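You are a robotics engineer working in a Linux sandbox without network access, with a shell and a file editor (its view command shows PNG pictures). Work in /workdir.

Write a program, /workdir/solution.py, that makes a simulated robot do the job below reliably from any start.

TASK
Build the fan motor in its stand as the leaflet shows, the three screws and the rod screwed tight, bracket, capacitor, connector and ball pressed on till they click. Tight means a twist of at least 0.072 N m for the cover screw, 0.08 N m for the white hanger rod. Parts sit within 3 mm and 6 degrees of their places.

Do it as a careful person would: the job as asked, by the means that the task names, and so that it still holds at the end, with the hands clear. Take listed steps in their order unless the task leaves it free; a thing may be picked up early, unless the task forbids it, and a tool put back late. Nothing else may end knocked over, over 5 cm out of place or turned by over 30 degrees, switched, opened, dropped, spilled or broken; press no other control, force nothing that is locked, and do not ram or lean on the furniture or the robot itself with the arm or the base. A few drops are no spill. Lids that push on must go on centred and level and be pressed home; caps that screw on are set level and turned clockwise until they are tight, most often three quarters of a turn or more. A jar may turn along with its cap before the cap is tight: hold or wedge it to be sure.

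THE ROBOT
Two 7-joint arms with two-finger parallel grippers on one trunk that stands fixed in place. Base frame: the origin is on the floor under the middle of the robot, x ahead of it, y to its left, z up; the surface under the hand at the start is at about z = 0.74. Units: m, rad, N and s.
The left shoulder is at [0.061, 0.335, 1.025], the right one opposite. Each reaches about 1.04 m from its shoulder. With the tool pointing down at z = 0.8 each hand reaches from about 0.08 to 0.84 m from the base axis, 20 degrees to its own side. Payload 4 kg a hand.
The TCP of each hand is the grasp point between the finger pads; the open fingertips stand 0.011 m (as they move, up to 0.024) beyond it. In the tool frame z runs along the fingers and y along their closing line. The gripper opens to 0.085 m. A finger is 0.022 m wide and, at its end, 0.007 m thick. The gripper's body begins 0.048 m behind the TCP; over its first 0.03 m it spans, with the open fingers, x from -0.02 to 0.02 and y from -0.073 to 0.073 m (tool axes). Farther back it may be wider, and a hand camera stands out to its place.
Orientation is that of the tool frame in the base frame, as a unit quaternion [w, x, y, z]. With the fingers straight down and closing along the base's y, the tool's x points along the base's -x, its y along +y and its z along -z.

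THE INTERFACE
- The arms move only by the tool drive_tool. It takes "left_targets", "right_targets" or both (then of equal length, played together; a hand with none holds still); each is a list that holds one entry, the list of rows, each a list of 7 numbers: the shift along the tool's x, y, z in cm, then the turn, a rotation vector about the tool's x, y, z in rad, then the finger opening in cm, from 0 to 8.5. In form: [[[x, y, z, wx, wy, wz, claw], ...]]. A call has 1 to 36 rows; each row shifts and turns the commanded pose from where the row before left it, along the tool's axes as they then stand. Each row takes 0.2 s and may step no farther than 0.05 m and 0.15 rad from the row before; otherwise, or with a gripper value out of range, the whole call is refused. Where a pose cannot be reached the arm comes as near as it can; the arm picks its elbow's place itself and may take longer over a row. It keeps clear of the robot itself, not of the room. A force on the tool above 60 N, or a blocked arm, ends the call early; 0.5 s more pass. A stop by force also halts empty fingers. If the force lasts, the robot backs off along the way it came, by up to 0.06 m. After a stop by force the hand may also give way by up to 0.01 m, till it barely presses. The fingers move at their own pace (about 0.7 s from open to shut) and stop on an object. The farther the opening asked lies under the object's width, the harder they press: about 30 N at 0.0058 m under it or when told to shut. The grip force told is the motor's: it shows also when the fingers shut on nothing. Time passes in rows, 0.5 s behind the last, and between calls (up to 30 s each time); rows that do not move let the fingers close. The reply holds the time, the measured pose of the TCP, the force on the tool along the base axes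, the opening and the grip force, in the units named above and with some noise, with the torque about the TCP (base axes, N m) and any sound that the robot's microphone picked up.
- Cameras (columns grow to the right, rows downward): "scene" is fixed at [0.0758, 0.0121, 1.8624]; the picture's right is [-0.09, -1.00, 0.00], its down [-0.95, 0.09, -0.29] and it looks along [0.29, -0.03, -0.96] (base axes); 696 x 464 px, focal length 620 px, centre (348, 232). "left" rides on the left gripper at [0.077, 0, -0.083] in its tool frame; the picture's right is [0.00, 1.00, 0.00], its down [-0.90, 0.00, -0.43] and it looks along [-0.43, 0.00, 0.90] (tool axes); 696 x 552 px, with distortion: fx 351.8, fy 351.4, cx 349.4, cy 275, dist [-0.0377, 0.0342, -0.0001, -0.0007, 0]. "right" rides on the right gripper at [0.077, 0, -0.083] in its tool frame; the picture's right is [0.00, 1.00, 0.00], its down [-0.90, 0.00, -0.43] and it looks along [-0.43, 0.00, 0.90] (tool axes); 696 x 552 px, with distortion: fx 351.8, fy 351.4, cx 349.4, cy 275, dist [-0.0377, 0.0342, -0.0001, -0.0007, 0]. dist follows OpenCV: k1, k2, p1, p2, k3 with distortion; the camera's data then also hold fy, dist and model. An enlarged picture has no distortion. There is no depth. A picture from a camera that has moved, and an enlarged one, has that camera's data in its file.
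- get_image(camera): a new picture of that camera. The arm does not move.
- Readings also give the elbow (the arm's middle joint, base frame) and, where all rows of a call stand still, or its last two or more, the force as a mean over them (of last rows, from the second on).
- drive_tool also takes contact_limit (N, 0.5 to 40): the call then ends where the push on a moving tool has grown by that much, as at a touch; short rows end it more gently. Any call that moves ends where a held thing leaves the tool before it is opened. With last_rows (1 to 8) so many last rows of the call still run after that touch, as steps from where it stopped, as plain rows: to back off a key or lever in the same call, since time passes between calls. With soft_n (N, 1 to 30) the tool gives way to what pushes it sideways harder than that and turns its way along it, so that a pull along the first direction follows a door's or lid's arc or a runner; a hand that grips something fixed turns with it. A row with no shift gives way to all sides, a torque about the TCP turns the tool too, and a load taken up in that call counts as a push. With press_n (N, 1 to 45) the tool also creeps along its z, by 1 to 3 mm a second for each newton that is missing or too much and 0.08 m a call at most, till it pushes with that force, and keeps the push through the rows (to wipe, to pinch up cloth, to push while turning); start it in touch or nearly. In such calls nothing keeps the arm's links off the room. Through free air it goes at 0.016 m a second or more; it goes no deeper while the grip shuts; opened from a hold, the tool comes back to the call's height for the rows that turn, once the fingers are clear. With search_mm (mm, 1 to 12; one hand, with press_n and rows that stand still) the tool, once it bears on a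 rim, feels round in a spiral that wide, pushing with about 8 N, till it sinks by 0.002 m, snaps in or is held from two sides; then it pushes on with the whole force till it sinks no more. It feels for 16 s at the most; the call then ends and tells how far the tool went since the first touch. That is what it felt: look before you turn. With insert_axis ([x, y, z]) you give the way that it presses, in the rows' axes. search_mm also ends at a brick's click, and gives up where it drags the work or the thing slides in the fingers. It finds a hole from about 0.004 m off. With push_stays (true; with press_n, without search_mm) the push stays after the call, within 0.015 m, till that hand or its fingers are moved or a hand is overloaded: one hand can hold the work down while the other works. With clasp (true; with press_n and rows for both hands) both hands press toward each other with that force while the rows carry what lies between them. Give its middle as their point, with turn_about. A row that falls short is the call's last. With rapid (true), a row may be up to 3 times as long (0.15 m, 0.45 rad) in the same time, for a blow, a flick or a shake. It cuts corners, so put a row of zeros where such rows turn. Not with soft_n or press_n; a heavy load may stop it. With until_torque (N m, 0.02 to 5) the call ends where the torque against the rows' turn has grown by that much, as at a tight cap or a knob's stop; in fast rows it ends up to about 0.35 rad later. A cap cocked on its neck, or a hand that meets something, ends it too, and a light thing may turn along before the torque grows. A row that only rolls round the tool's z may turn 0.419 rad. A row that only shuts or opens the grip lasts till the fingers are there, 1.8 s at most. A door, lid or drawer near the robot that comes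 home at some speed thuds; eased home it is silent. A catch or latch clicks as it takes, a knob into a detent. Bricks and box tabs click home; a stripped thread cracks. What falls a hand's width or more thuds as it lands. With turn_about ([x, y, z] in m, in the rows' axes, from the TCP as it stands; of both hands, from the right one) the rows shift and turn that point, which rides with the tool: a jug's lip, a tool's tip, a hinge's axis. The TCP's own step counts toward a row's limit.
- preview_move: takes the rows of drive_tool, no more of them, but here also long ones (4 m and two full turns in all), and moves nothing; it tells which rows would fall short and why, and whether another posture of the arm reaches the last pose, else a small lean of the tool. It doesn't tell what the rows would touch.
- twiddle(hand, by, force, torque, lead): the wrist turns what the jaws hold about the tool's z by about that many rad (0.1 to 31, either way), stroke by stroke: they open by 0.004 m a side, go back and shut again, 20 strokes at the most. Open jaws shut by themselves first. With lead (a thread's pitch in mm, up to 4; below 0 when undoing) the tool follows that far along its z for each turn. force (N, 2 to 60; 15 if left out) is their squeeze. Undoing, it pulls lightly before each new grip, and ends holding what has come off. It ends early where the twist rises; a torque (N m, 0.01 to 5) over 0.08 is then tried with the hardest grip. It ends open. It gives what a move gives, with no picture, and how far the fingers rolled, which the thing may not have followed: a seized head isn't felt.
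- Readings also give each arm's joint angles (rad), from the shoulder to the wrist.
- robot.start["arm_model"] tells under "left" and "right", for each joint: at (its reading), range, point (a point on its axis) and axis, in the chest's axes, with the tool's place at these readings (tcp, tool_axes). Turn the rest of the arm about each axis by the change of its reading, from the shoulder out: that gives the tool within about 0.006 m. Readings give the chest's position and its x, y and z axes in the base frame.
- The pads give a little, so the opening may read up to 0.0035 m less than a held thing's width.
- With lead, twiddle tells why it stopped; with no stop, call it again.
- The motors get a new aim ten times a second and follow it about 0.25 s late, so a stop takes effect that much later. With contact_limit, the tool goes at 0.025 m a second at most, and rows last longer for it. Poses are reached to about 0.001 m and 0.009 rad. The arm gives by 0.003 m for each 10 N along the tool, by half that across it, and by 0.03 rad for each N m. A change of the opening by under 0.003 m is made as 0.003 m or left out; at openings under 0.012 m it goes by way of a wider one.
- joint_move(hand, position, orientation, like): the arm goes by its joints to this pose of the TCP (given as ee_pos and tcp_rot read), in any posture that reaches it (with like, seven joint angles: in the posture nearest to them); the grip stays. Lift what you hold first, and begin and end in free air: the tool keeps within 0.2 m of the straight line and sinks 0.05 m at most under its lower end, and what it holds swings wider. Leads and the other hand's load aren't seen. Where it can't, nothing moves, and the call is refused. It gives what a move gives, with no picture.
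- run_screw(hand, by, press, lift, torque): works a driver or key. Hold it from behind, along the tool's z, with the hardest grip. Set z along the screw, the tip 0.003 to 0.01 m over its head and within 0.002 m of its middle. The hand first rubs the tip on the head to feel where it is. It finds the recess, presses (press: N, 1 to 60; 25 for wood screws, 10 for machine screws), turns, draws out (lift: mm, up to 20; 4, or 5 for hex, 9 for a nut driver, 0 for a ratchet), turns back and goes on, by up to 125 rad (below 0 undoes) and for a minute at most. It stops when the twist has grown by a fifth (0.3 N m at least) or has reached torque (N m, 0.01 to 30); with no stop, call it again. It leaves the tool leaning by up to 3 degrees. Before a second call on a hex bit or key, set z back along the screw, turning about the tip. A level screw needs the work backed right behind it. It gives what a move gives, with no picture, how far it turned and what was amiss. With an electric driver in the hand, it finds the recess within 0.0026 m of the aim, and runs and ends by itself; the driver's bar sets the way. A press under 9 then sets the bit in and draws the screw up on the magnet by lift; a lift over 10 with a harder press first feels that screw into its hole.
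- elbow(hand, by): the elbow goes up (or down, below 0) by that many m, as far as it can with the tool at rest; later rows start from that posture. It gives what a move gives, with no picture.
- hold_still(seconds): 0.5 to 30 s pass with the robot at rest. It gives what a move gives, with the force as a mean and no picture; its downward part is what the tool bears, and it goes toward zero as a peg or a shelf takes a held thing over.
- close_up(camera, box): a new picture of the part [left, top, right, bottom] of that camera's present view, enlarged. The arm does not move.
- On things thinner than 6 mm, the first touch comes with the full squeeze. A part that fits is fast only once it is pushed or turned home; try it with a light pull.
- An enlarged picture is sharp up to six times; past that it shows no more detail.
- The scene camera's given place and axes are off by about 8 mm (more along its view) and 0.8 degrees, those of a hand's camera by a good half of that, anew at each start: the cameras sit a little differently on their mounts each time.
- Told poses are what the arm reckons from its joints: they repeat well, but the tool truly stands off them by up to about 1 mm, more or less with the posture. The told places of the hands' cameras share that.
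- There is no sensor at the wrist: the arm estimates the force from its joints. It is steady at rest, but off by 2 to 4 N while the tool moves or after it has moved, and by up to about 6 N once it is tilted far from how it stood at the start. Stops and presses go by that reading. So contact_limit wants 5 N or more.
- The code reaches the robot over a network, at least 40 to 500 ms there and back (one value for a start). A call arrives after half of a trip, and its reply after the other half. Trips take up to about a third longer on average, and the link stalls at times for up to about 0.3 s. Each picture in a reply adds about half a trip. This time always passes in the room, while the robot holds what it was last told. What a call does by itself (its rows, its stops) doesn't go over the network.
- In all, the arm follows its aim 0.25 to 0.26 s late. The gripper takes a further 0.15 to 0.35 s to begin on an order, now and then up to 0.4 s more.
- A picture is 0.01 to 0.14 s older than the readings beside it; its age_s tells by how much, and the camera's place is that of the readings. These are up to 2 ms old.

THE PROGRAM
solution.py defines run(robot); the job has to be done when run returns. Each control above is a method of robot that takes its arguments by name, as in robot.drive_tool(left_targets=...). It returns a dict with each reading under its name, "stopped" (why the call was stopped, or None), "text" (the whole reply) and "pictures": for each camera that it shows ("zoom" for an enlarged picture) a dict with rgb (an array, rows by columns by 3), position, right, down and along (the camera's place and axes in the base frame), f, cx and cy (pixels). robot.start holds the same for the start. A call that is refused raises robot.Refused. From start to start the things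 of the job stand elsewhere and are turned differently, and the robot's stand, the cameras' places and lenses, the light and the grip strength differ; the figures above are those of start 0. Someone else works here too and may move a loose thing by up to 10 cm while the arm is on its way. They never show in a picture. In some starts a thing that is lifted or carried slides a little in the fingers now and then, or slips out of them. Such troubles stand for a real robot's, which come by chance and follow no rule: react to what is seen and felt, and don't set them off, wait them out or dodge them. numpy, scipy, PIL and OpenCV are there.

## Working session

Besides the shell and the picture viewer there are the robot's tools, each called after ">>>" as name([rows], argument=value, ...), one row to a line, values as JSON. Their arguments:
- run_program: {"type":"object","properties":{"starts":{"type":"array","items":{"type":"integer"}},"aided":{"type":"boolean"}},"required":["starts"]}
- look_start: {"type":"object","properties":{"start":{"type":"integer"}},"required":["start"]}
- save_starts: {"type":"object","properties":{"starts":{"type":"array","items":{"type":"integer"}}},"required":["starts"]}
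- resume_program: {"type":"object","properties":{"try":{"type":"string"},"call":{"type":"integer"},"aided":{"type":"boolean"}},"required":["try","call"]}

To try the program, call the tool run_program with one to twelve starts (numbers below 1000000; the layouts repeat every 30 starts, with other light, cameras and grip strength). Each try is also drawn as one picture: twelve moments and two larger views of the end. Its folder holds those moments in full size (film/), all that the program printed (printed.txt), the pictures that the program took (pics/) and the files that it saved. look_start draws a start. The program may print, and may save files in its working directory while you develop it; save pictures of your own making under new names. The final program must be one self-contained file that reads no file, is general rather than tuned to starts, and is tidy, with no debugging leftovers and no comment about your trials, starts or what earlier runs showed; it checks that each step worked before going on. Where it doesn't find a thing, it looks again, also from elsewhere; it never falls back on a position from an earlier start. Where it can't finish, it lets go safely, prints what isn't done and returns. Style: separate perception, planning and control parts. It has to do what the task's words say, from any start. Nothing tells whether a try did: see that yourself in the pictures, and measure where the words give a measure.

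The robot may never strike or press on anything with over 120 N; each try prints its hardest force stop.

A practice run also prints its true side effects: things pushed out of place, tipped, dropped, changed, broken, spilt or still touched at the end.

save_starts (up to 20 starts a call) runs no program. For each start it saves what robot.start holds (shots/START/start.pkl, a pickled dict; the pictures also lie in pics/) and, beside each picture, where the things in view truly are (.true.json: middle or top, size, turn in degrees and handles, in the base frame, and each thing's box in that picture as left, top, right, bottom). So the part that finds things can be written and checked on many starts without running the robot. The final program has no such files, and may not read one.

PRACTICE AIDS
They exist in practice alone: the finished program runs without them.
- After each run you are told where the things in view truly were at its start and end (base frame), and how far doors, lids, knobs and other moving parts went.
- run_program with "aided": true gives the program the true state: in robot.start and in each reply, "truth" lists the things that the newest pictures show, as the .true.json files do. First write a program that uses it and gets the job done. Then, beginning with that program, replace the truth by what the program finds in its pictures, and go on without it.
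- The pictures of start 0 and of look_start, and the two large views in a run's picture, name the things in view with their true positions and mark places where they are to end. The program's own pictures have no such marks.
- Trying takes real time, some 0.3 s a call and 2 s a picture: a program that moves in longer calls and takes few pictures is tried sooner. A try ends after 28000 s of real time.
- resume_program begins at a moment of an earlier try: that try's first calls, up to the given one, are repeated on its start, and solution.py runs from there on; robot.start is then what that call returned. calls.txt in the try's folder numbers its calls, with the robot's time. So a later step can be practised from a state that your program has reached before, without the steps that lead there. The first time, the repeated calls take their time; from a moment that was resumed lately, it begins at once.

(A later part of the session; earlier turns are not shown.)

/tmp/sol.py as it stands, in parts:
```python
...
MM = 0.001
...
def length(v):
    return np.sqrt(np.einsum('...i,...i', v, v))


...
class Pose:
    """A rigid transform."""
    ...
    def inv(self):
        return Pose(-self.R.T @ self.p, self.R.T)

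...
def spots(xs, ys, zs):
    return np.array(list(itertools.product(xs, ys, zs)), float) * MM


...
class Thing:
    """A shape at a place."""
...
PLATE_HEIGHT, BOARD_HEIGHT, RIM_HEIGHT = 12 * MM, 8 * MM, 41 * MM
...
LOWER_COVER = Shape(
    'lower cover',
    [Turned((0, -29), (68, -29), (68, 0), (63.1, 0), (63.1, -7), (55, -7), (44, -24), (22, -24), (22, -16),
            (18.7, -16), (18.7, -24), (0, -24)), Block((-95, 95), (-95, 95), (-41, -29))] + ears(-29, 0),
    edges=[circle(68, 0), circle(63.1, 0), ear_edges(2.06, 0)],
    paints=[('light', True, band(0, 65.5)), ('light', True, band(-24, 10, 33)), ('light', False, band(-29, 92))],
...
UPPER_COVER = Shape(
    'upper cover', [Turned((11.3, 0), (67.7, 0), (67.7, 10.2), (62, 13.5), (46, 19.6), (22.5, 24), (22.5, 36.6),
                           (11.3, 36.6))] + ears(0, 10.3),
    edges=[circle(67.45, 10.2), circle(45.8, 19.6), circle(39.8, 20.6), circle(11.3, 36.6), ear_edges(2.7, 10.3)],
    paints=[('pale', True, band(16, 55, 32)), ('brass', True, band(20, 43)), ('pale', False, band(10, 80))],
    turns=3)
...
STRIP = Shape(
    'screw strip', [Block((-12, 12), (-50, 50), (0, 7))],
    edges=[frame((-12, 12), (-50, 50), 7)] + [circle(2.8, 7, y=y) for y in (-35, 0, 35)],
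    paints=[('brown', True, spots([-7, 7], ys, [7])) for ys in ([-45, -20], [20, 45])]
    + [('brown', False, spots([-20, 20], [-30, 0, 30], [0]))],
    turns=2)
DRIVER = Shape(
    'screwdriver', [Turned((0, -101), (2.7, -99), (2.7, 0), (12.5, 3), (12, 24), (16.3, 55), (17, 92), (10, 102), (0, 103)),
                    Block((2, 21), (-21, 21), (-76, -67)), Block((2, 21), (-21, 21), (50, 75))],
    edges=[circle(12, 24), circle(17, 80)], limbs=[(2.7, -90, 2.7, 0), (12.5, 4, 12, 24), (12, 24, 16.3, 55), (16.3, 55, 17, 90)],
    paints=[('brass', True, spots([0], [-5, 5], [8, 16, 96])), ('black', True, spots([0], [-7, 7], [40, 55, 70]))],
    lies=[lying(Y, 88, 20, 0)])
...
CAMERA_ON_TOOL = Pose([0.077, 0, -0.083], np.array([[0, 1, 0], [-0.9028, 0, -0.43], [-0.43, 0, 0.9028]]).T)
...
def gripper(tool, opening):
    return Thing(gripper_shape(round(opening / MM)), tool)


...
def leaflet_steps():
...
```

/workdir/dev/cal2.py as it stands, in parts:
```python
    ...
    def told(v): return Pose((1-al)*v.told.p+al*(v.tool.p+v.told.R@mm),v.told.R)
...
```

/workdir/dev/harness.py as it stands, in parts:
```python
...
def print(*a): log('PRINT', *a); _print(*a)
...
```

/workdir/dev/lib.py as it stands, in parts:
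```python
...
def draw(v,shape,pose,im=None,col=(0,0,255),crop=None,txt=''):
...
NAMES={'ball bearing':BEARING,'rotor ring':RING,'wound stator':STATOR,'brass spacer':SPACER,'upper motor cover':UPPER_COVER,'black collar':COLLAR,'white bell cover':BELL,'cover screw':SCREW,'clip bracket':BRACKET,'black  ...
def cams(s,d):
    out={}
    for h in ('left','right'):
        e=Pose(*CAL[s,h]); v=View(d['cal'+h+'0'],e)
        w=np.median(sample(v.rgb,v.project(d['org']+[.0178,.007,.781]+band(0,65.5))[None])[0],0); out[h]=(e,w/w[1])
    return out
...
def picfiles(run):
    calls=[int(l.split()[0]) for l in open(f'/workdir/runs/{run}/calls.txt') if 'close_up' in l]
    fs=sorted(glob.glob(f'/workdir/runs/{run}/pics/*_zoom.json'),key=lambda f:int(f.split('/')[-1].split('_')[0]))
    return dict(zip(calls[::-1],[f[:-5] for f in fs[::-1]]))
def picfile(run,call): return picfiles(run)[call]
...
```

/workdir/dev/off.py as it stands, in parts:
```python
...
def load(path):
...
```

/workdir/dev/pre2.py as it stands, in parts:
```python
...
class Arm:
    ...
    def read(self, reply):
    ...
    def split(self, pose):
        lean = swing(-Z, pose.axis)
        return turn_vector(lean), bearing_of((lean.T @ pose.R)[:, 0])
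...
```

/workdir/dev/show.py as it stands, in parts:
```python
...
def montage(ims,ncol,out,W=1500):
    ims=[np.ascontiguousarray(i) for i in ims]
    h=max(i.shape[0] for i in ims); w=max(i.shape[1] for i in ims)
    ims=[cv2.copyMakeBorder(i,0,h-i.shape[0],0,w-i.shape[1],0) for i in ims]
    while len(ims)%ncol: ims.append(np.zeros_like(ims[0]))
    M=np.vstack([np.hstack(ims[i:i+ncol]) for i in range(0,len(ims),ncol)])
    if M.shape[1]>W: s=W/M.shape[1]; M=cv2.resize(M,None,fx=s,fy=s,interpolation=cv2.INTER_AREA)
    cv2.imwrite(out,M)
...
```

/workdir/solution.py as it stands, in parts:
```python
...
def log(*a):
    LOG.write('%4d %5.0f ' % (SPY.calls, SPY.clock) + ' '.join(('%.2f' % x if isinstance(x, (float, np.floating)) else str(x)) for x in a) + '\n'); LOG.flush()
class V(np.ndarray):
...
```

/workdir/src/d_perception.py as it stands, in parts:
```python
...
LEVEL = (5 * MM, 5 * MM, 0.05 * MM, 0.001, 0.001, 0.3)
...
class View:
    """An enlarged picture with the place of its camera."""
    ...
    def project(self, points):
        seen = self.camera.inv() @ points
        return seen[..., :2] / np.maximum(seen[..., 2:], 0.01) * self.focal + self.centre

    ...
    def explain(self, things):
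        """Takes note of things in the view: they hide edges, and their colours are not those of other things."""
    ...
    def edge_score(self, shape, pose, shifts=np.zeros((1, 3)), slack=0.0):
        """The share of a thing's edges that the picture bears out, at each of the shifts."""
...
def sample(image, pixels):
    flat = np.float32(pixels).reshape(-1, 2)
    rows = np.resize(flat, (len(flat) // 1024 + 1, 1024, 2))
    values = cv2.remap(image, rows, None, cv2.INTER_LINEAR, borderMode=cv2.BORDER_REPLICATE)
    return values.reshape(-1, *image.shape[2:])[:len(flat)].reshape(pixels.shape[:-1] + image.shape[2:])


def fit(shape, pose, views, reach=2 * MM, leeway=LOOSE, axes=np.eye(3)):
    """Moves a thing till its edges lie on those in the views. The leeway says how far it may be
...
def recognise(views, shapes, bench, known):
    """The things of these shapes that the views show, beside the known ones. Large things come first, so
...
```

View /tmp/m.png

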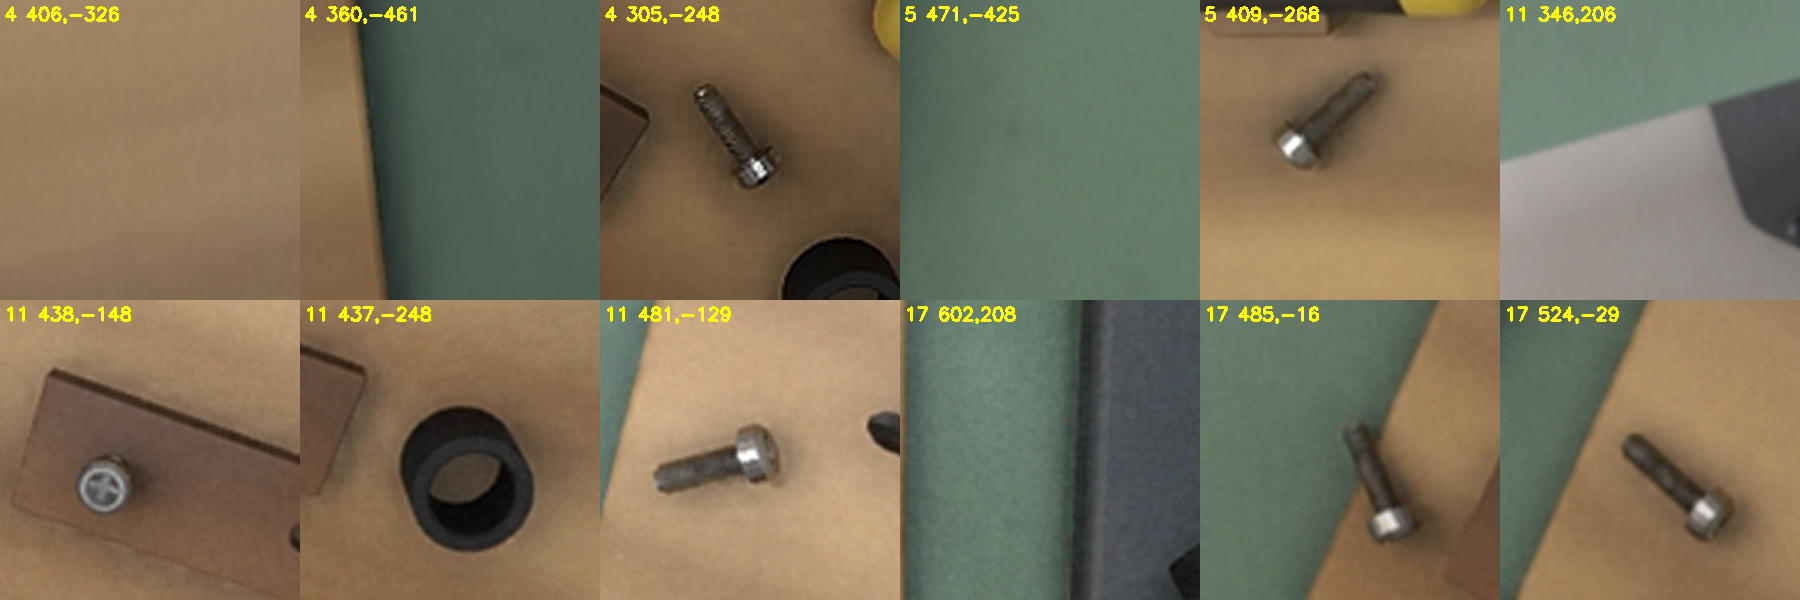

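```bash
cd /workdir; cat dev/surv.py dev/t_collect.py dev/show.py dev/sub.py; ls shots | tr '\n' ' '; ls shots/11 shots/11/pics; for r in runs/02[2-9]*; do echo -n "$r $(ls $r/state* 2>/dev/null | head -1 | sed 's/.*state_//') $(ls $r/pics | grep -c zoom.png); "; done; tail -3 runs/029_start3/log.txt runs/029_start15/log.txt | cut -c1-200
```

```text
exec(open('/workdir/dev/lib.py').read())
import collections
SIDES={'left':[BEARING,BEARING,RING,STATOR,SPACER,UPPER_COVER],'right':[SCREW]*3+[COLLAR,BRACKET,CAPACITOR,CONNECTOR,ROD,BELL,BALL,STRIP,DRIVER]}
ims=[]; Q=collections.defaultdict(list); part=int(sys.argv[1]); 
for n,(s,d) in enumerate(datasets().items()):
    if s in(23,26,28) or n%2!=part: continue
    C=cams(s,d); t0=time.time()
    for h in sys.argv[2].split(','):
        vs=[View(d[k],*C[h]) for k in d if k.startswith('tile'+h)]
        found=recognise(vs,SIDES[h],0.740,[Thing(LOWER_COVER,Pose(d['org']+[.0178,.007,.781]))])
        for o in d['things']:
            sh=NAMES.get(o['name']); c=np.array(o['centre'])
            if sh not in SIDES[h] or sh is DRIVER: continue
            if sh is UPPER_COVER: c=c-[.01,0,0]
            m=[t for t in found if t.shape is sh and np.linalg.norm((t.middle-c)[:2])<0.012]
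            if m: Q[sh.name].append(m[0].quality); m[0].ok=True
            else:
                print(s,'MISS',sh.name,(c-d['org'])*1e3,o['tilt'])
                v=min(vs,key=lambda v:np.abs((v.project(c)-v.size/2)/v.size).max()); ims.append(draw(v,sh,Pose(c-sh.middle),crop=2,txt=f'{s} miss {sh.name}'))
        for t in found:
            if t.shape is STRIP: Q['strip'].append(t.quality); print(s,'strip',(t.middle-d['org'])*1e3) if abs(t.middle[0]-d['org'][0]+.112)>.004 or abs(t.middle[1]-d['org'][1]+.183)>.004 else 0
            elif t.shape is DRIVER: Q['drv'].append(t.quality)
            elif not hasattr(t,'ok'):
                print(s,'FALSE',t.shape.name,(t.middle-d['org'])*1e3,'%.2f'%t.quality)
                v=min(vs,key=lambda v:np.abs((v.project(t.middle)-v.size/2)/v.size).max()); v.blinds=[]; ims.append(draw(v,t.shape,t.pose,crop=2,txt=f'{s} false {t.shape.name}'))
    print(s,'%.0fs'%(time.time()-t0),end='; ')
print()
for k,v in Q.items(): print(k,np.sort(v)[:6],'med %.2f'%np.median(v))
if ims: montage(ims[:18],6,f'/tmp/m{part+1}.png')
import pickle, time
np.set_printoptions(precision=4,suppress=True,linewidth=160)
WRIST_TO_TCP=0.3095; ARM_REACH=0.715; FULL_OPENING=0.085
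CAMERA_ON_TOOL = Pose([0.077, 0, -0.083], np.array([[0, 1, 0], [-0.9028, 0, -0.43], [-0.43, 0, 0.9028]]).T)
class View:
    def __init__(s,z,err,tool,opening): s.z=dict(z); s.z['tool']=(tool.p,tool.R); s.z['opening']=opening
class Spy:
    def __init__(s,robot): s.r=robot; s.start=robot.start; s.Refused=robot.Refused; s.truth=None
    def __getattr__(s,n):
        def f(**k):
            r=getattr(s.r,n)(**k)
            if r.get('truth'): s.truth=r['truth']
            return r
        return f
def run(robot):
    t0=time.time()
    robot=Spy(robot); link=Link(robot); L,R=Hand(link,'left'),Hand(link,'right')
    data={}; things={}
    def note(tr):
        for o in (tr['things'] if isinstance(tr,dict) else tr):
            if not any(k[0]==o['name'] and np.linalg.norm(np.array(v['centre'])-o['centre'])<0.01 for k,v in things.items()): things[(o['name'],len(things))]=o
    note(robot.start['truth'])
    def shot(h,name,p,rad):
        v=h.picture(np.array(p),rad); v.z['hand']=h.name; v.z['truth']=robot.truth; data[name]=v.z
        if robot.truth: note(robot.truth)
    def look(h,name,p,rad,height,off=0.0,db=0.0,lean=0.0):
        p=np.array(p); b=h.arm.azimuth(p)+db
        g=pointing_down(p+Z*(height-0.083)+heading(b)*(off-0.077),b)
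        for l in np.arange(0,0.7,0.1):
            gg=g.turned(turn(heading(h.arm.azimuth(p)-np.pi/2)*(l+lean)),g@CAMERA_ON_TOOL.p if not lean else p)
            if h.arm.posture(gg) is not None: break
        try:
            h.move(gg,rest=2); shot(h,name,p,rad)
        except Failure as e: print(name,e)
    def park(h): h.swing_to(pointing_down([0.30,0.42*h.side,1.08],0.2*h.side))
    park(R)
    L.swing_to(pointing_down([0.44,0.10,1.12],0).turned(turn(-Y*0.3),np.array([0.44,0.1,1.12]))); L.play([],rest=2)
    shot(L,'wide',[0.50,0.08,0.75],0.22)
    c=[o for k,o in things.items() if k[0]=='upper motor cover'][0]
    org=np.r_[np.array(c['centre'][:2])-[0.067,0.218],0]; ax=org+[0.0175,0.0077,0.781]
    data['org']=org
    for h in (L,R):
        for i,(H,off,db,lean) in enumerate([(0.26,0.05,0,0),(0.19,0.05,-1.2,0),(0.19,0.05,1.2,0),(0.2,0.05,0,0.4)]):
            look(h,f'cal{h.name}{i}',ax,0.095,H,off,db,lean)
        tiles=[(-0.08,0.2),(-0.08,0.4),(0.14,0.4),(0.14,0.2)] if h is L else [(-0.08,-0.18),(-0.08,-0.37),(0.1,-0.37),(0.1,-0.18)]
        for i,(x,y) in enumerate(tiles): look(h,f'tile{h.name}{i}',org+[x,y,0.75],0.135,0.34,0.06)
        pass
        for k,o in list(things.items()):
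            p=np.array(o['centre']); rel=p-org
            if (rel[1]>0)!=(h is L): continue
            n=k[0].split()[-1]
            if n not in ('screw','capacitor','stator','spacer','bearing','connector','collar','ball','bracket','ring','cover','rod'): continue
            if 'lower' in k[0]: continue
            if n=='bearing' and abs(rel[1]-0.163)<0.01: continue
            rad={'ring':0.08,'cover':0.095,'rod':0.05,'stator':0.075,'bracket':0.055,'ball':0.04}.get(n,0.032); H=0.25 if n in('stator','rod','cover') else 0.2
            look(h,f'{n}{k[1]}a',p,rad,H,0.0)
            look(h,f'{n}{k[1]}b',p,rad,H,0.09)
        h.move(h.aim.shifted(Z*(1.0-h.aim.p[2]))) if h.arm.posture(h.aim.shifted(Z*(1.0-h.aim.p[2]))) is not None else None
        h.move(pointing_down([0.30,0.42*h.side,1.08],0.2*h.side))
        pass
    data['things']=list(things.values())
    pickle.dump(data,open('data.pkl','wb'))
import sys,pickle,cv2,numpy as np,fnmatch,glob
def montage(ims,ncol,out,W=1500):
    ims=[np.ascontiguousarray(i) for i in ims]
    h=max(i.shape[0] for i in ims); w=max(i.shape[1] for i in ims)
    ims=[cv2.copyMakeBorder(i,0,h-i.shape[0],0,w-i.shape[1],0) for i in ims]
    while len(ims)%ncol: ims.append(np.zeros_like(ims[0]))
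    M=np.vstack([np.hstack(ims[i:i+ncol]) for i in range(0,len(ims),ncol)])
    if M.shape[1]>W: s=W/M.shape[1]; M=cv2.resize(M,None,fx=s,fy=s,interpolation=cv2.INTER_AREA)
    cv2.imwrite(out,M)
if __name__=='__main__':
    ims=[]
    for f in sys.argv[3].split(','):
      for g in sorted(glob.glob(f'/workdir/runs/{f}/data.pkl')):
        d=pickle.load(open(g,'rb'))
        for k in d:
            if any(fnmatch.fnmatch(k,p) for p in sys.argv[4:]):
                im=np.ascontiguousarray(d[k]['rgb'][:,:,::-1]); cv2.putText(im,g.split('/')[-2][9:]+' '+k,(5,30),0,1,(0,0,255),2); ims.append(im)
    montage(ims,int(sys.argv[2]),sys.argv[1])
def sub(f,a,b):
    f='/workdir/'+(f if '/' in f else {'a':'src/a_math.py','b':'src/b_solids.py','c':'src/c_parts.py','d':'src/d_perception.py','e':'src/e_planning.py','f':'src/f_control.py','g':'src/g_job.py','h':'dev/harness.py'}[f])
    s=open(f).read(); assert s.count(a)==1,(f,a,s.count(a)); open(f,'w').write(s.replace(a,b))
def between(f,a,b,new):
    """replace from the start of a up to (not including) b"""
    f='/workdir/'+(f if '/' in f else {'a':'src/a_math.py','b':'src/b_solids.py','c':'src/c_parts.py','d':'src/d_perception.py','e':'src/e_planning.py','f':'src/f_control.py','g':'src/g_job.py','h':'dev/harness.py'}[f])
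    s=open(f).read(); assert s.count(a)==1,(f,a,s.count(a)); i=s.index(a); j=s.index(b,i+1) if b else len(s); open(f,'w').write(s[:i]+new+s[j:])
0 1 10 11 12 13 14 15 16 17 18 19 2 20 21 22 23 24 25 26 27 28 29 3 4 5 6 7 8 9 shots/11:
pics
start.pkl

shots/11/pics:
000_left.json
000_left.png
000_left.true.json
000_right.json
000_right.png
000_right.true.json
000_scene.json
000_scene.png
000_scene.true.json
runs/022_start0 0063.pkl 135; runs/022_start2 0064.pkl 105; runs/023_start0  0; runs/024_start0 0063.pkl 36; runs/025_start0 0063.pkl 96; runs/025_start2 0064.pkl 153; runs/026_start0 0063.pkl 129; runs/026_start3  11; runs/026_start5  6; runs/026_start6 0063.pkl 100; runs/027_start0 0258.pkl 5; runs/028_start0 0258.pkl 92; runs/029_start1 0064.pkl 297; runs/029_start10 0063.pkl 55; runs/029_start11 0060.pkl 147; runs/029_start15  15; runs/029_start17 0067.pkl 90; runs/029_start19  15; runs/029_start2  15; runs/029_start22  15; runs/029_start3  15; runs/029_start4 0063.pkl 231; runs/029_start5 0062.pkl 371; runs/029_start7  15; tail: option used in invalid context -- 3
```

```bash
cd /workdir; for s in 3 15 2; do tail -n 2 runs/029_start$s/log.txt | cut -c1-150; tail -n 3 runs/029_start$s/printed.txt; done; /usr/bin/time -v python3 dev/resurvey.py 029_start11 2>&1 | grep -v "^$" | cut -c1-170 | grep -v "Page\|Swaps\|File\|Socket\|Signals\|context\|Average" | head -42
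```

```text
  39   109   sank right left 6.80 at (479.0 8.0 775.8) F [0.7 0.7 0.4]
  41   112 calibrated right (-0.5 3.3 11.4) (13.4 -0.6 5.0) motor (568.8 6.4 781.3) tilt 0.0 yaw -0.4 bias (-0.5 -0.5 0.0) miss 0.44 n 3 white [109. 1
  41   105   sank right left 24.70 at (478.2 157.7 775.9) F [-1.1  0.3  1.5]
  43   108 calibrated right (7.1 -3.2 -0.5) (-9.7 -3.4 -2.4) motor (567.7 157.6 781.5) tilt 0.0 yaw -0.0 bias (-0.5 0.2 0.1) miss 0.25 n 3 white [106.
  40   114   sank right left 15.80 at (477.6 107.2 775.2) F [-1.8  0.1 -1.7]
  42   117 calibrated right (0.8 0.2 4.3) (-3.8 5.7 2.7) motor (567.4 106.3 781.2) tilt 0.0 yaw 0.4 bias (0.2 -0.4 0.5) miss 0.43 n 3 white [102.7 100
bash: line 185: /usr/bin/time: No such file or directory
```

```bash
cd /workdir; cat >> dev/resurvey.py <<'E'
    import resource; print('rss MB',resource.getrusage(resource.RUSAGE_SELF).ru_maxrss/1e3, V[0].rgb.shape)
E
python3 dev/resurvey.py 029_start11 2>&1 | grep -v "^$" | cut -c1-190 | head -42; env | grep -i thread; python3 -c "import cv2;print(cv2.getNumThreads())"
```

```text
22.062001138
screwdriver 0.60 495,-252; upper cover 0.85 607,218; stator 0.71 652,383; bell 0.85 661,-177; rotor ring 0.98 502,383; rod 0.69 678,-282; screw strip 0.22 437,-248; bracket 0.77 564,-167; ba
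         10448705 function calls (10441209 primitive calls) in 22.009 seconds
   Ordered by: cumulative time
   List reduced from 259 to 22 due to restriction <22>
   ncalls  tottime  percall  cumtime  percall filename:lineno(function)
        1    0.004    0.004   22.009   22.009 /workdir/src/d_perception.py:296(recognise)
      120    0.077    0.001   13.340    0.111 /workdir/src/d_perception.py:184(sightings)
     2987    0.397    0.000    8.828    0.003 /workdir/src/d_perception.py:106(edge_score)
      198    0.006    0.000    8.187    0.041 /workdir/src/d_perception.py:222(settle)
15281/7795    0.008    0.000    8.059    0.001 {built-in method builtins.max}
      229    0.000    0.000    8.054    0.035 /workdir/src/d_perception.py:240(finest)
      606    0.003    0.000    8.049    0.013 /workdir/src/d_perception.py:217(fitted)
     7229    0.135    0.000    7.474    0.001 /workdir/src/d_perception.py:117(outline)
      606    0.360    0.001    6.857    0.011 /workdir/src/d_perception.py:150(fit)
    36824    0.473    0.000    6.132    0.000 /workdir/src/b_solids.py:132(hides)
    29595    0.045    0.000    4.854    0.000 /workdir/src/b_solids.py:172(hides)
     4122    0.836    0.000    4.835    0.001 /workdir/src/d_perception.py:97(paint_score)
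      525    0.002    0.000    4.817    0.009 /workdir/src/d_perception.py:231(<genexpr>)
    14528    3.477    0.000    3.579    0.000 /workdir/src/d_perception.py:93(project_shifted)
   142887    3.301    0.000    3.301    0.000 {method 'reduce' of 'numpy.ufunc' objects}
      310    0.001    0.000    3.235    0.010 /workdir/src/d_perception.py:234(<genexpr>)
    20317    0.622    0.000    2.828    0.000 /workdir/src/d_perception.py:49(inside)
     7229    0.203    0.000    2.379    0.000 /workdir/src/b_solids.py:145(outline)
   103091    1.097    0.000    1.846    0.000 /workdir/src/b_solids.py:53(passage)
    90070    0.229    0.000    1.818    0.000 /workdir/src/b_solids.py:59(crossed)
rss MB 488.156 (549, 696, 3)
2
```

```bash
cd /workdir; cat > dev/ev.py <<'E'
# survey evaluation: python3 dev/ev.py part nparts
exec(open('/workdir/dev/lib.py').read())
import collections
def truth_things(s,extra=()):
    T=[]
    def add(o):
        if not any(t['name']==o['name'] and np.linalg.norm(np.array(t['centre'])-o['centre'])<0.01 for t in T): T.append(o)
    for o in extra: add(o)
    for f in glob.glob(f'/workdir/shots/{s}/pics/*.true.json'):
        d=json.load(open(f))
        for o in (d['things'] if isinstance(d,dict) else d): add(o)
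    return T
def cases():
    for g in sorted(glob.glob('/workdir/runs/02[01]_*/data.pkl')):
        s=int(g.split('start')[1].split('/')[0])
        if s in(23,26,28): continue
        def make(g=g,s=s):
            d=pickle.load(open(g,'rb')); C=cams(s,d)
            V=[View(d[k],*C[h],[gripper(Pose(*d[k]['tool']),d[k]['opening'])]) for h in('right','left') for k in d if k.startswith('tile'+h)]
            return V,Pose(d['org']+[.0178,.007,.781]),truth_things(s,d['things'])
        yield g.split('/')[-2],make
    for st in sorted(glob.glob('/workdir/runs/0*/state_00[5-7]?.pkl')):
        run=st.split('/')[-2]
        if run[:3] in('022','024','025') and run!='025_start2': continue
        def make(st=st,run=run):
            d=pickle.load(open(st,'rb')); calls=[c for c in sorted(picfiles(run)) if c<=d['calls']][-8:]; V=[]
            for k,c in enumerate(calls):
                h=d['hands'][1 if k<4 else 0]; base=picfile(run,c)
                p=json.load(open(base+'.json')); p['rgb']=np.array(Image.open(base+'.png').convert('RGB')); p['position']=np.array(p['position'])+h[0]
                v=View(p,Pose(h[1],h[2]),h[3]); v.hands=[gripper(v.told@CAMERA_ON_TOOL.inv(),0.06)]; V.append(v)
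            return V,Pose(*d['motor']),truth_things(int(run.split('start')[1])%30)
        yield run,make
if __name__=='__main__':
    part,n=int(sys.argv[1]),int(sys.argv[2]); ims=[]; Q=collections.defaultdict(list); cv2.setNumThreads(1)
    for k,(name,make) in enumerate(cases()):
        if k%n!=part or (len(sys.argv)>3 and not any(name.endswith(a) for a in sys.argv[3:])): continue
        V,motor,T=make(); t0=time.process_time(); org=motor.p-[.0178,.007,.781]
        found=recognise(V,[s.shape for s in leaflet_steps()]+[STRIP,DRIVER],motor.p[2]-RIM_HEIGHT,[Thing(LOWER_COVER,motor)])
        out=[]
        for o in T:
            sh=NAMES.get(o['name']); c=np.array(o['centre'])
            if sh is None or sh is DRIVER: continue
            if sh is UPPER_COVER: c=c-[.01,0,0]
            m=[t for t in found if t.shape is sh and np.linalg.norm((t.middle-c)[:2])<0.012]
            if m: Q[sh.name].append(m[0].quality); m[0].ok=True
            else:
                out.append(f'MISS {sh.name} {np.round((c-org)*1e3)} t{o["tilt"]}')
                v=min(V,key=lambda v:np.abs((v.project(c)-v.size/2)/v.size).max()); v.explain([]); ims.append(draw(v,sh,Pose(c-sh.middle),crop=2,txt=f'{name[9:]} miss {sh.name}'))
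        for t in found:
            r=t.middle-org
            if t.shape is STRIP and length(r[:2]-[-.112,-.183])<.005 or t.shape is DRIVER and length(r[:2]-[-.055,-.257])<.015: Q[t.shape.name].append(t.quality)
            elif not hasattr(t,'ok'):
                out.append(f'FALSE {t.shape.name} {np.round(r*1e3)} {t.quality:.2f}')
                v=min(V,key=lambda v:np.abs((v.project(t.middle)-v.size/2)/v.size).max()); v.explain([]); ims.append(draw(v,t.shape,t.pose,crop=2,txt=f'{name[9:]} false {t.shape.name}'))
        out+=[f'NO {s.name}' for s in(STRIP,DRIVER) if not any(t.shape is s for t in found)]
        print(name,'%.0fs'%(time.process_time()-t0),'; '.join(out),flush=True)
    for k,v in Q.items(): print(k,np.sort(v)[:4],'med %.2f'%np.median(v),end=' | ')
    import resource; print('rss',resource.getrusage(resource.RUSAGE_SELF).ru_maxrss//1000)
    if ims: montage(ims[:18],6,f'/tmp/m{part+1}.png')
E
export OMP_NUM_THREADS=1 OPENBLAS_NUM_THREADS=1; (python3 dev/ev.py 0 2 > /tmp/e0 2>&1 & python3 dev/ev.py 1 2 > /tmp/e1 2>&1; wait); cat /tmp/e0 /tmp/e1
```

```text
020_start1 20s MISS screw [-120. -122.  751.] t81; FALSE screw [-203.  171.  743.] 0.28
020_start2 18s 
021_start10 17s 
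021_start17 21s MISS screw [-115. -116.  751.] t77; FALSE screw [-100.  -79.  743.] 0.41; NO screw strip
021_start22 17s 
021_start6 21s MISS screw [-112. -148.  758.] t0; FALSE screw strip [-113. -207.  751.] 0.20; FALSE screw [235. 291. 743.] 0.25
021_start8 21s 
026_start0 21s 
029_start1 20s MISS screw [-120. -122.  750.] t81; FALSE screw [  67. -314.  751.] 0.44
029_start11 18s MISS screw [-112. -149.  757.] t0; FALSE screw strip [-112. -249.  743.] 0.22; FALSE screw [-204.  206.  743.] 0.30
029_start4 18s 
bearing [0.89 0.89 0.9  0.9 ] med 0.93 | rotor ring [0.93 0.97 0.98 0.98] med 0.98 | stator [0.52 0.55 0.71 0.71] med 0.71 | spacer [0.66 0.82 0.86 0.86] med 0.87 | upper cover [0.79 0.8  0.82 0.83] med 0.85 | collar [0.8  0.82 0.83 0.83] med 0.84 | bell [0.83 0.85 0.86 0.86] med 0.87 | screw [0.29 0.33 0.37 0.37] med 0.46 | bracket [0.72 0.73 0.74 0.74] med 0.76 | capacitor [0.47 0.57 0.64 0.64] med 0.71 | connector [0.7  0.74 0.75 0.76] med 0.77 | rod [0.64 0.65 0.66 0.69] med 0.69 | ball [0.81 0.82 0.83 0.83] med 0.84 | screwdriver [0.57 0.58 0.58 0.58] med 0.60 | screw strip [0.45 0.53 0.54 0.58] med 0.58 | rss 593
020_start11 19s FALSE screw strip [-112. -159.  751.] 0.22
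020_start24 20s 
021_start14 20s MISS screw [  44. -184.  751.] t81; FALSE screw [220. 160. 743.] 0.30
021_start19 20s 
021_start3 19s 
021_start7 18s 
025_start2 19s 
026_start6 20s FALSE spacer [-162.  427.  745.] 0.88
029_start10 20s MISS screw [-113. -147.  757.] t0; FALSE screw [-199.  182.  751.] 0.26; NO screw strip
029_start17 20s MISS screw [-132. -251.  752.] t81; MISS screw [ -77. -129.  751.] t81; MISS screw [-116. -116.  751.] t77; FALSE screw [-11. 458. 751.] 0.55; FALSE screw [   5. -306.  751.] 0.55; FALSE screw [  3. 109. 743.] 0.50
029_start5 21s MISS screw [ -92. -318.  752.] t81; FALSE screw [ -32. -477.  743.] 0.49
bearing [0.87 0.89 0.9  0.9 ] med 0.92 | rotor ring [0.98 0.98 0.98 0.98] med 0.98 | stator [0.38 0.4  0.6  0.69] med 0.69 | spacer [0.57 0.68 0.69 0.85] med 0.86 | upper cover [0.82 0.83 0.83 0.84] med 0.85 | collar [0.81 0.84 0.84 0.85] med 0.86 | bell [0.83 0.83 0.83 0.85] med 0.86 | screw [0.36 0.36 0.37 0.38] med 0.51 | bracket [0.65 0.69 0.71 0.72] med 0.76 | capacitor [0.56 0.71 0.71 0.75] med 0.78 | connector [0.69 0.73 0.74 0.75] med 0.80 | rod [0.52 0.65 0.66 0.66] med 0.69 | ball [0.81 0.82 0.82 0.82] med 0.85 | screwdriver [0.51 0.52 0.54 0.58] med 0.60 | screw strip [0.41 0.44 0.46 0.47] med 0.50 | rss 597
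```

```bash
cd /workdir; cat > /tmp/t.py <<'E'
__name__='x'; exec(open('/workdir/dev/ev.py').read())
ims=[]
for name,make in cases():
    V,motor,T=make(); c=motor.p-[.0178,.007,.781]+[-.112,-.183,.748]
    v=min(V,key=lambda v:np.abs((v.project(c)-v.size/2)/v.size).max())
    pose=Pose(c); best=fit(STRIP,pose,[v],2*MM,LEVEL)
    L=np.log((v.rgb+8)/v.white); med=np.median(L[...,1])
    def col(P):
        s=np.median(sample(L.astype(np.float32),v.project(best@P)),0); return np.array([s[0]-s[1],s[2]-s[1],s[1]-med])
    print(name,col(spots([-7,7],[-45,-20,20,45],[7])),col(spots([-20,20],[-30,0,30],[0])),'edge %.2f'%v.edge_score(STRIP,best)[0],(best.p-c)*1e3)
    ims.append(draw(v,STRIP,best,crop=1.2,txt=name))
montage(ims,8,'/tmp/m.png',1800)
E
python3 /tmp/t.py
```

```text
020_start1 [ 0.24 -0.2  -0.37] [ 0.21 -0.27 -0.09] edge 0.67 [-0.7  -0.16 -0.  ]
020_start11 [ 0.22 -0.19 -0.43] [ 0.2  -0.25 -0.12] edge 0.58 [0.43 0.64 0.  ]
020_start2 [ 0.23 -0.19 -0.42] [ 0.2  -0.23 -0.15] edge 0.73 [-0.51  0.68 -0.  ]
020_start24 [ 0.24 -0.21 -0.43] [ 0.21 -0.25 -0.12] edge 0.48 [-0.84 -0.04  0.  ]
021_start10 [ 0.23 -0.19 -0.41] [ 0.2  -0.25 -0.1 ] edge 0.64 [-0.26 -0.01  0.  ]
021_start14 [ 0.23 -0.21 -0.38] [ 0.22 -0.25 -0.1 ] edge 0.75 [-0.76  0.27 -0.  ]
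021_start17 [ 0.24 -0.19 -0.41] [ 0.21 -0.25 -0.1 ] edge 0.71 [-0.14  0.34 -0.  ]
021_start19 [ 0.23 -0.19 -0.38] [ 0.2  -0.25 -0.08] edge 0.75 [0.92 1.02 0.  ]
021_start22 [ 0.26 -0.22 -0.42] [ 0.22 -0.29 -0.11] edge 0.76 [-0.28  0.56 -0.  ]
021_start3 [ 0.24 -0.2  -0.38] [ 0.21 -0.26 -0.08] edge 0.54 [ 0.85 -0.31 -0.  ]
021_start6 [ 0.21 -0.16 -0.43] [ 0.19 -0.25 -0.1 ] edge 0.58 [-0.18  0.54 -0.  ]
021_start7 [ 0.21 -0.19 -0.47] [ 0.19 -0.23 -0.2 ] edge 0.65 [-0.55  0.26  0.  ]
021_start8 [ 0.22 -0.18 -0.39] [ 0.2  -0.25 -0.08] edge 0.65 [ 0.4  -0.28  0.  ]
025_start2 [ 0.23 -0.2  -0.41] [ 0.19 -0.23 -0.13] edge 0.72 [ 0.05  0.92 -0.  ]
026_start0 [ 0.22 -0.19 -0.38] [ 0.19 -0.22 -0.08] edge 0.61 [-0.58  0.13 -0.  ]
026_start6 [ 0.2  -0.16 -0.4 ] [ 0.19 -0.22 -0.09] edge 0.58 [-0.16  0.38 -0.  ]
029_start1 [ 0.24 -0.2  -0.38] [ 0.2  -0.25 -0.06] edge 0.68 [-0.73 -0.   -0.  ]
029_start10 [ 0.24 -0.19 -0.42] [ 0.2  -0.25 -0.1 ] edge 0.65 [-0.49  0.21  0.  ]
029_start11 [ 0.23 -0.18 -0.42] [ 0.2  -0.25 -0.11] edge 0.57 [ 0.32  0.02 -0.  ]
029_start17 [ 0.23 -0.18 -0.41] [ 0.19 -0.25 -0.09] edge 0.70 [-0.35  0.34 -0.  ]
029_start4 [ 0.21 -0.17 -0.41] [ 0.19 -0.23 -0.09] edge 0.54 [-0.34 -0.62  0.  ]
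029_start5 [ 0.23 -0.18 -0.42] [ 0.19 -0.24 -0.11] edge 0.54 [-0.11 -0.12 -0.  ]
```

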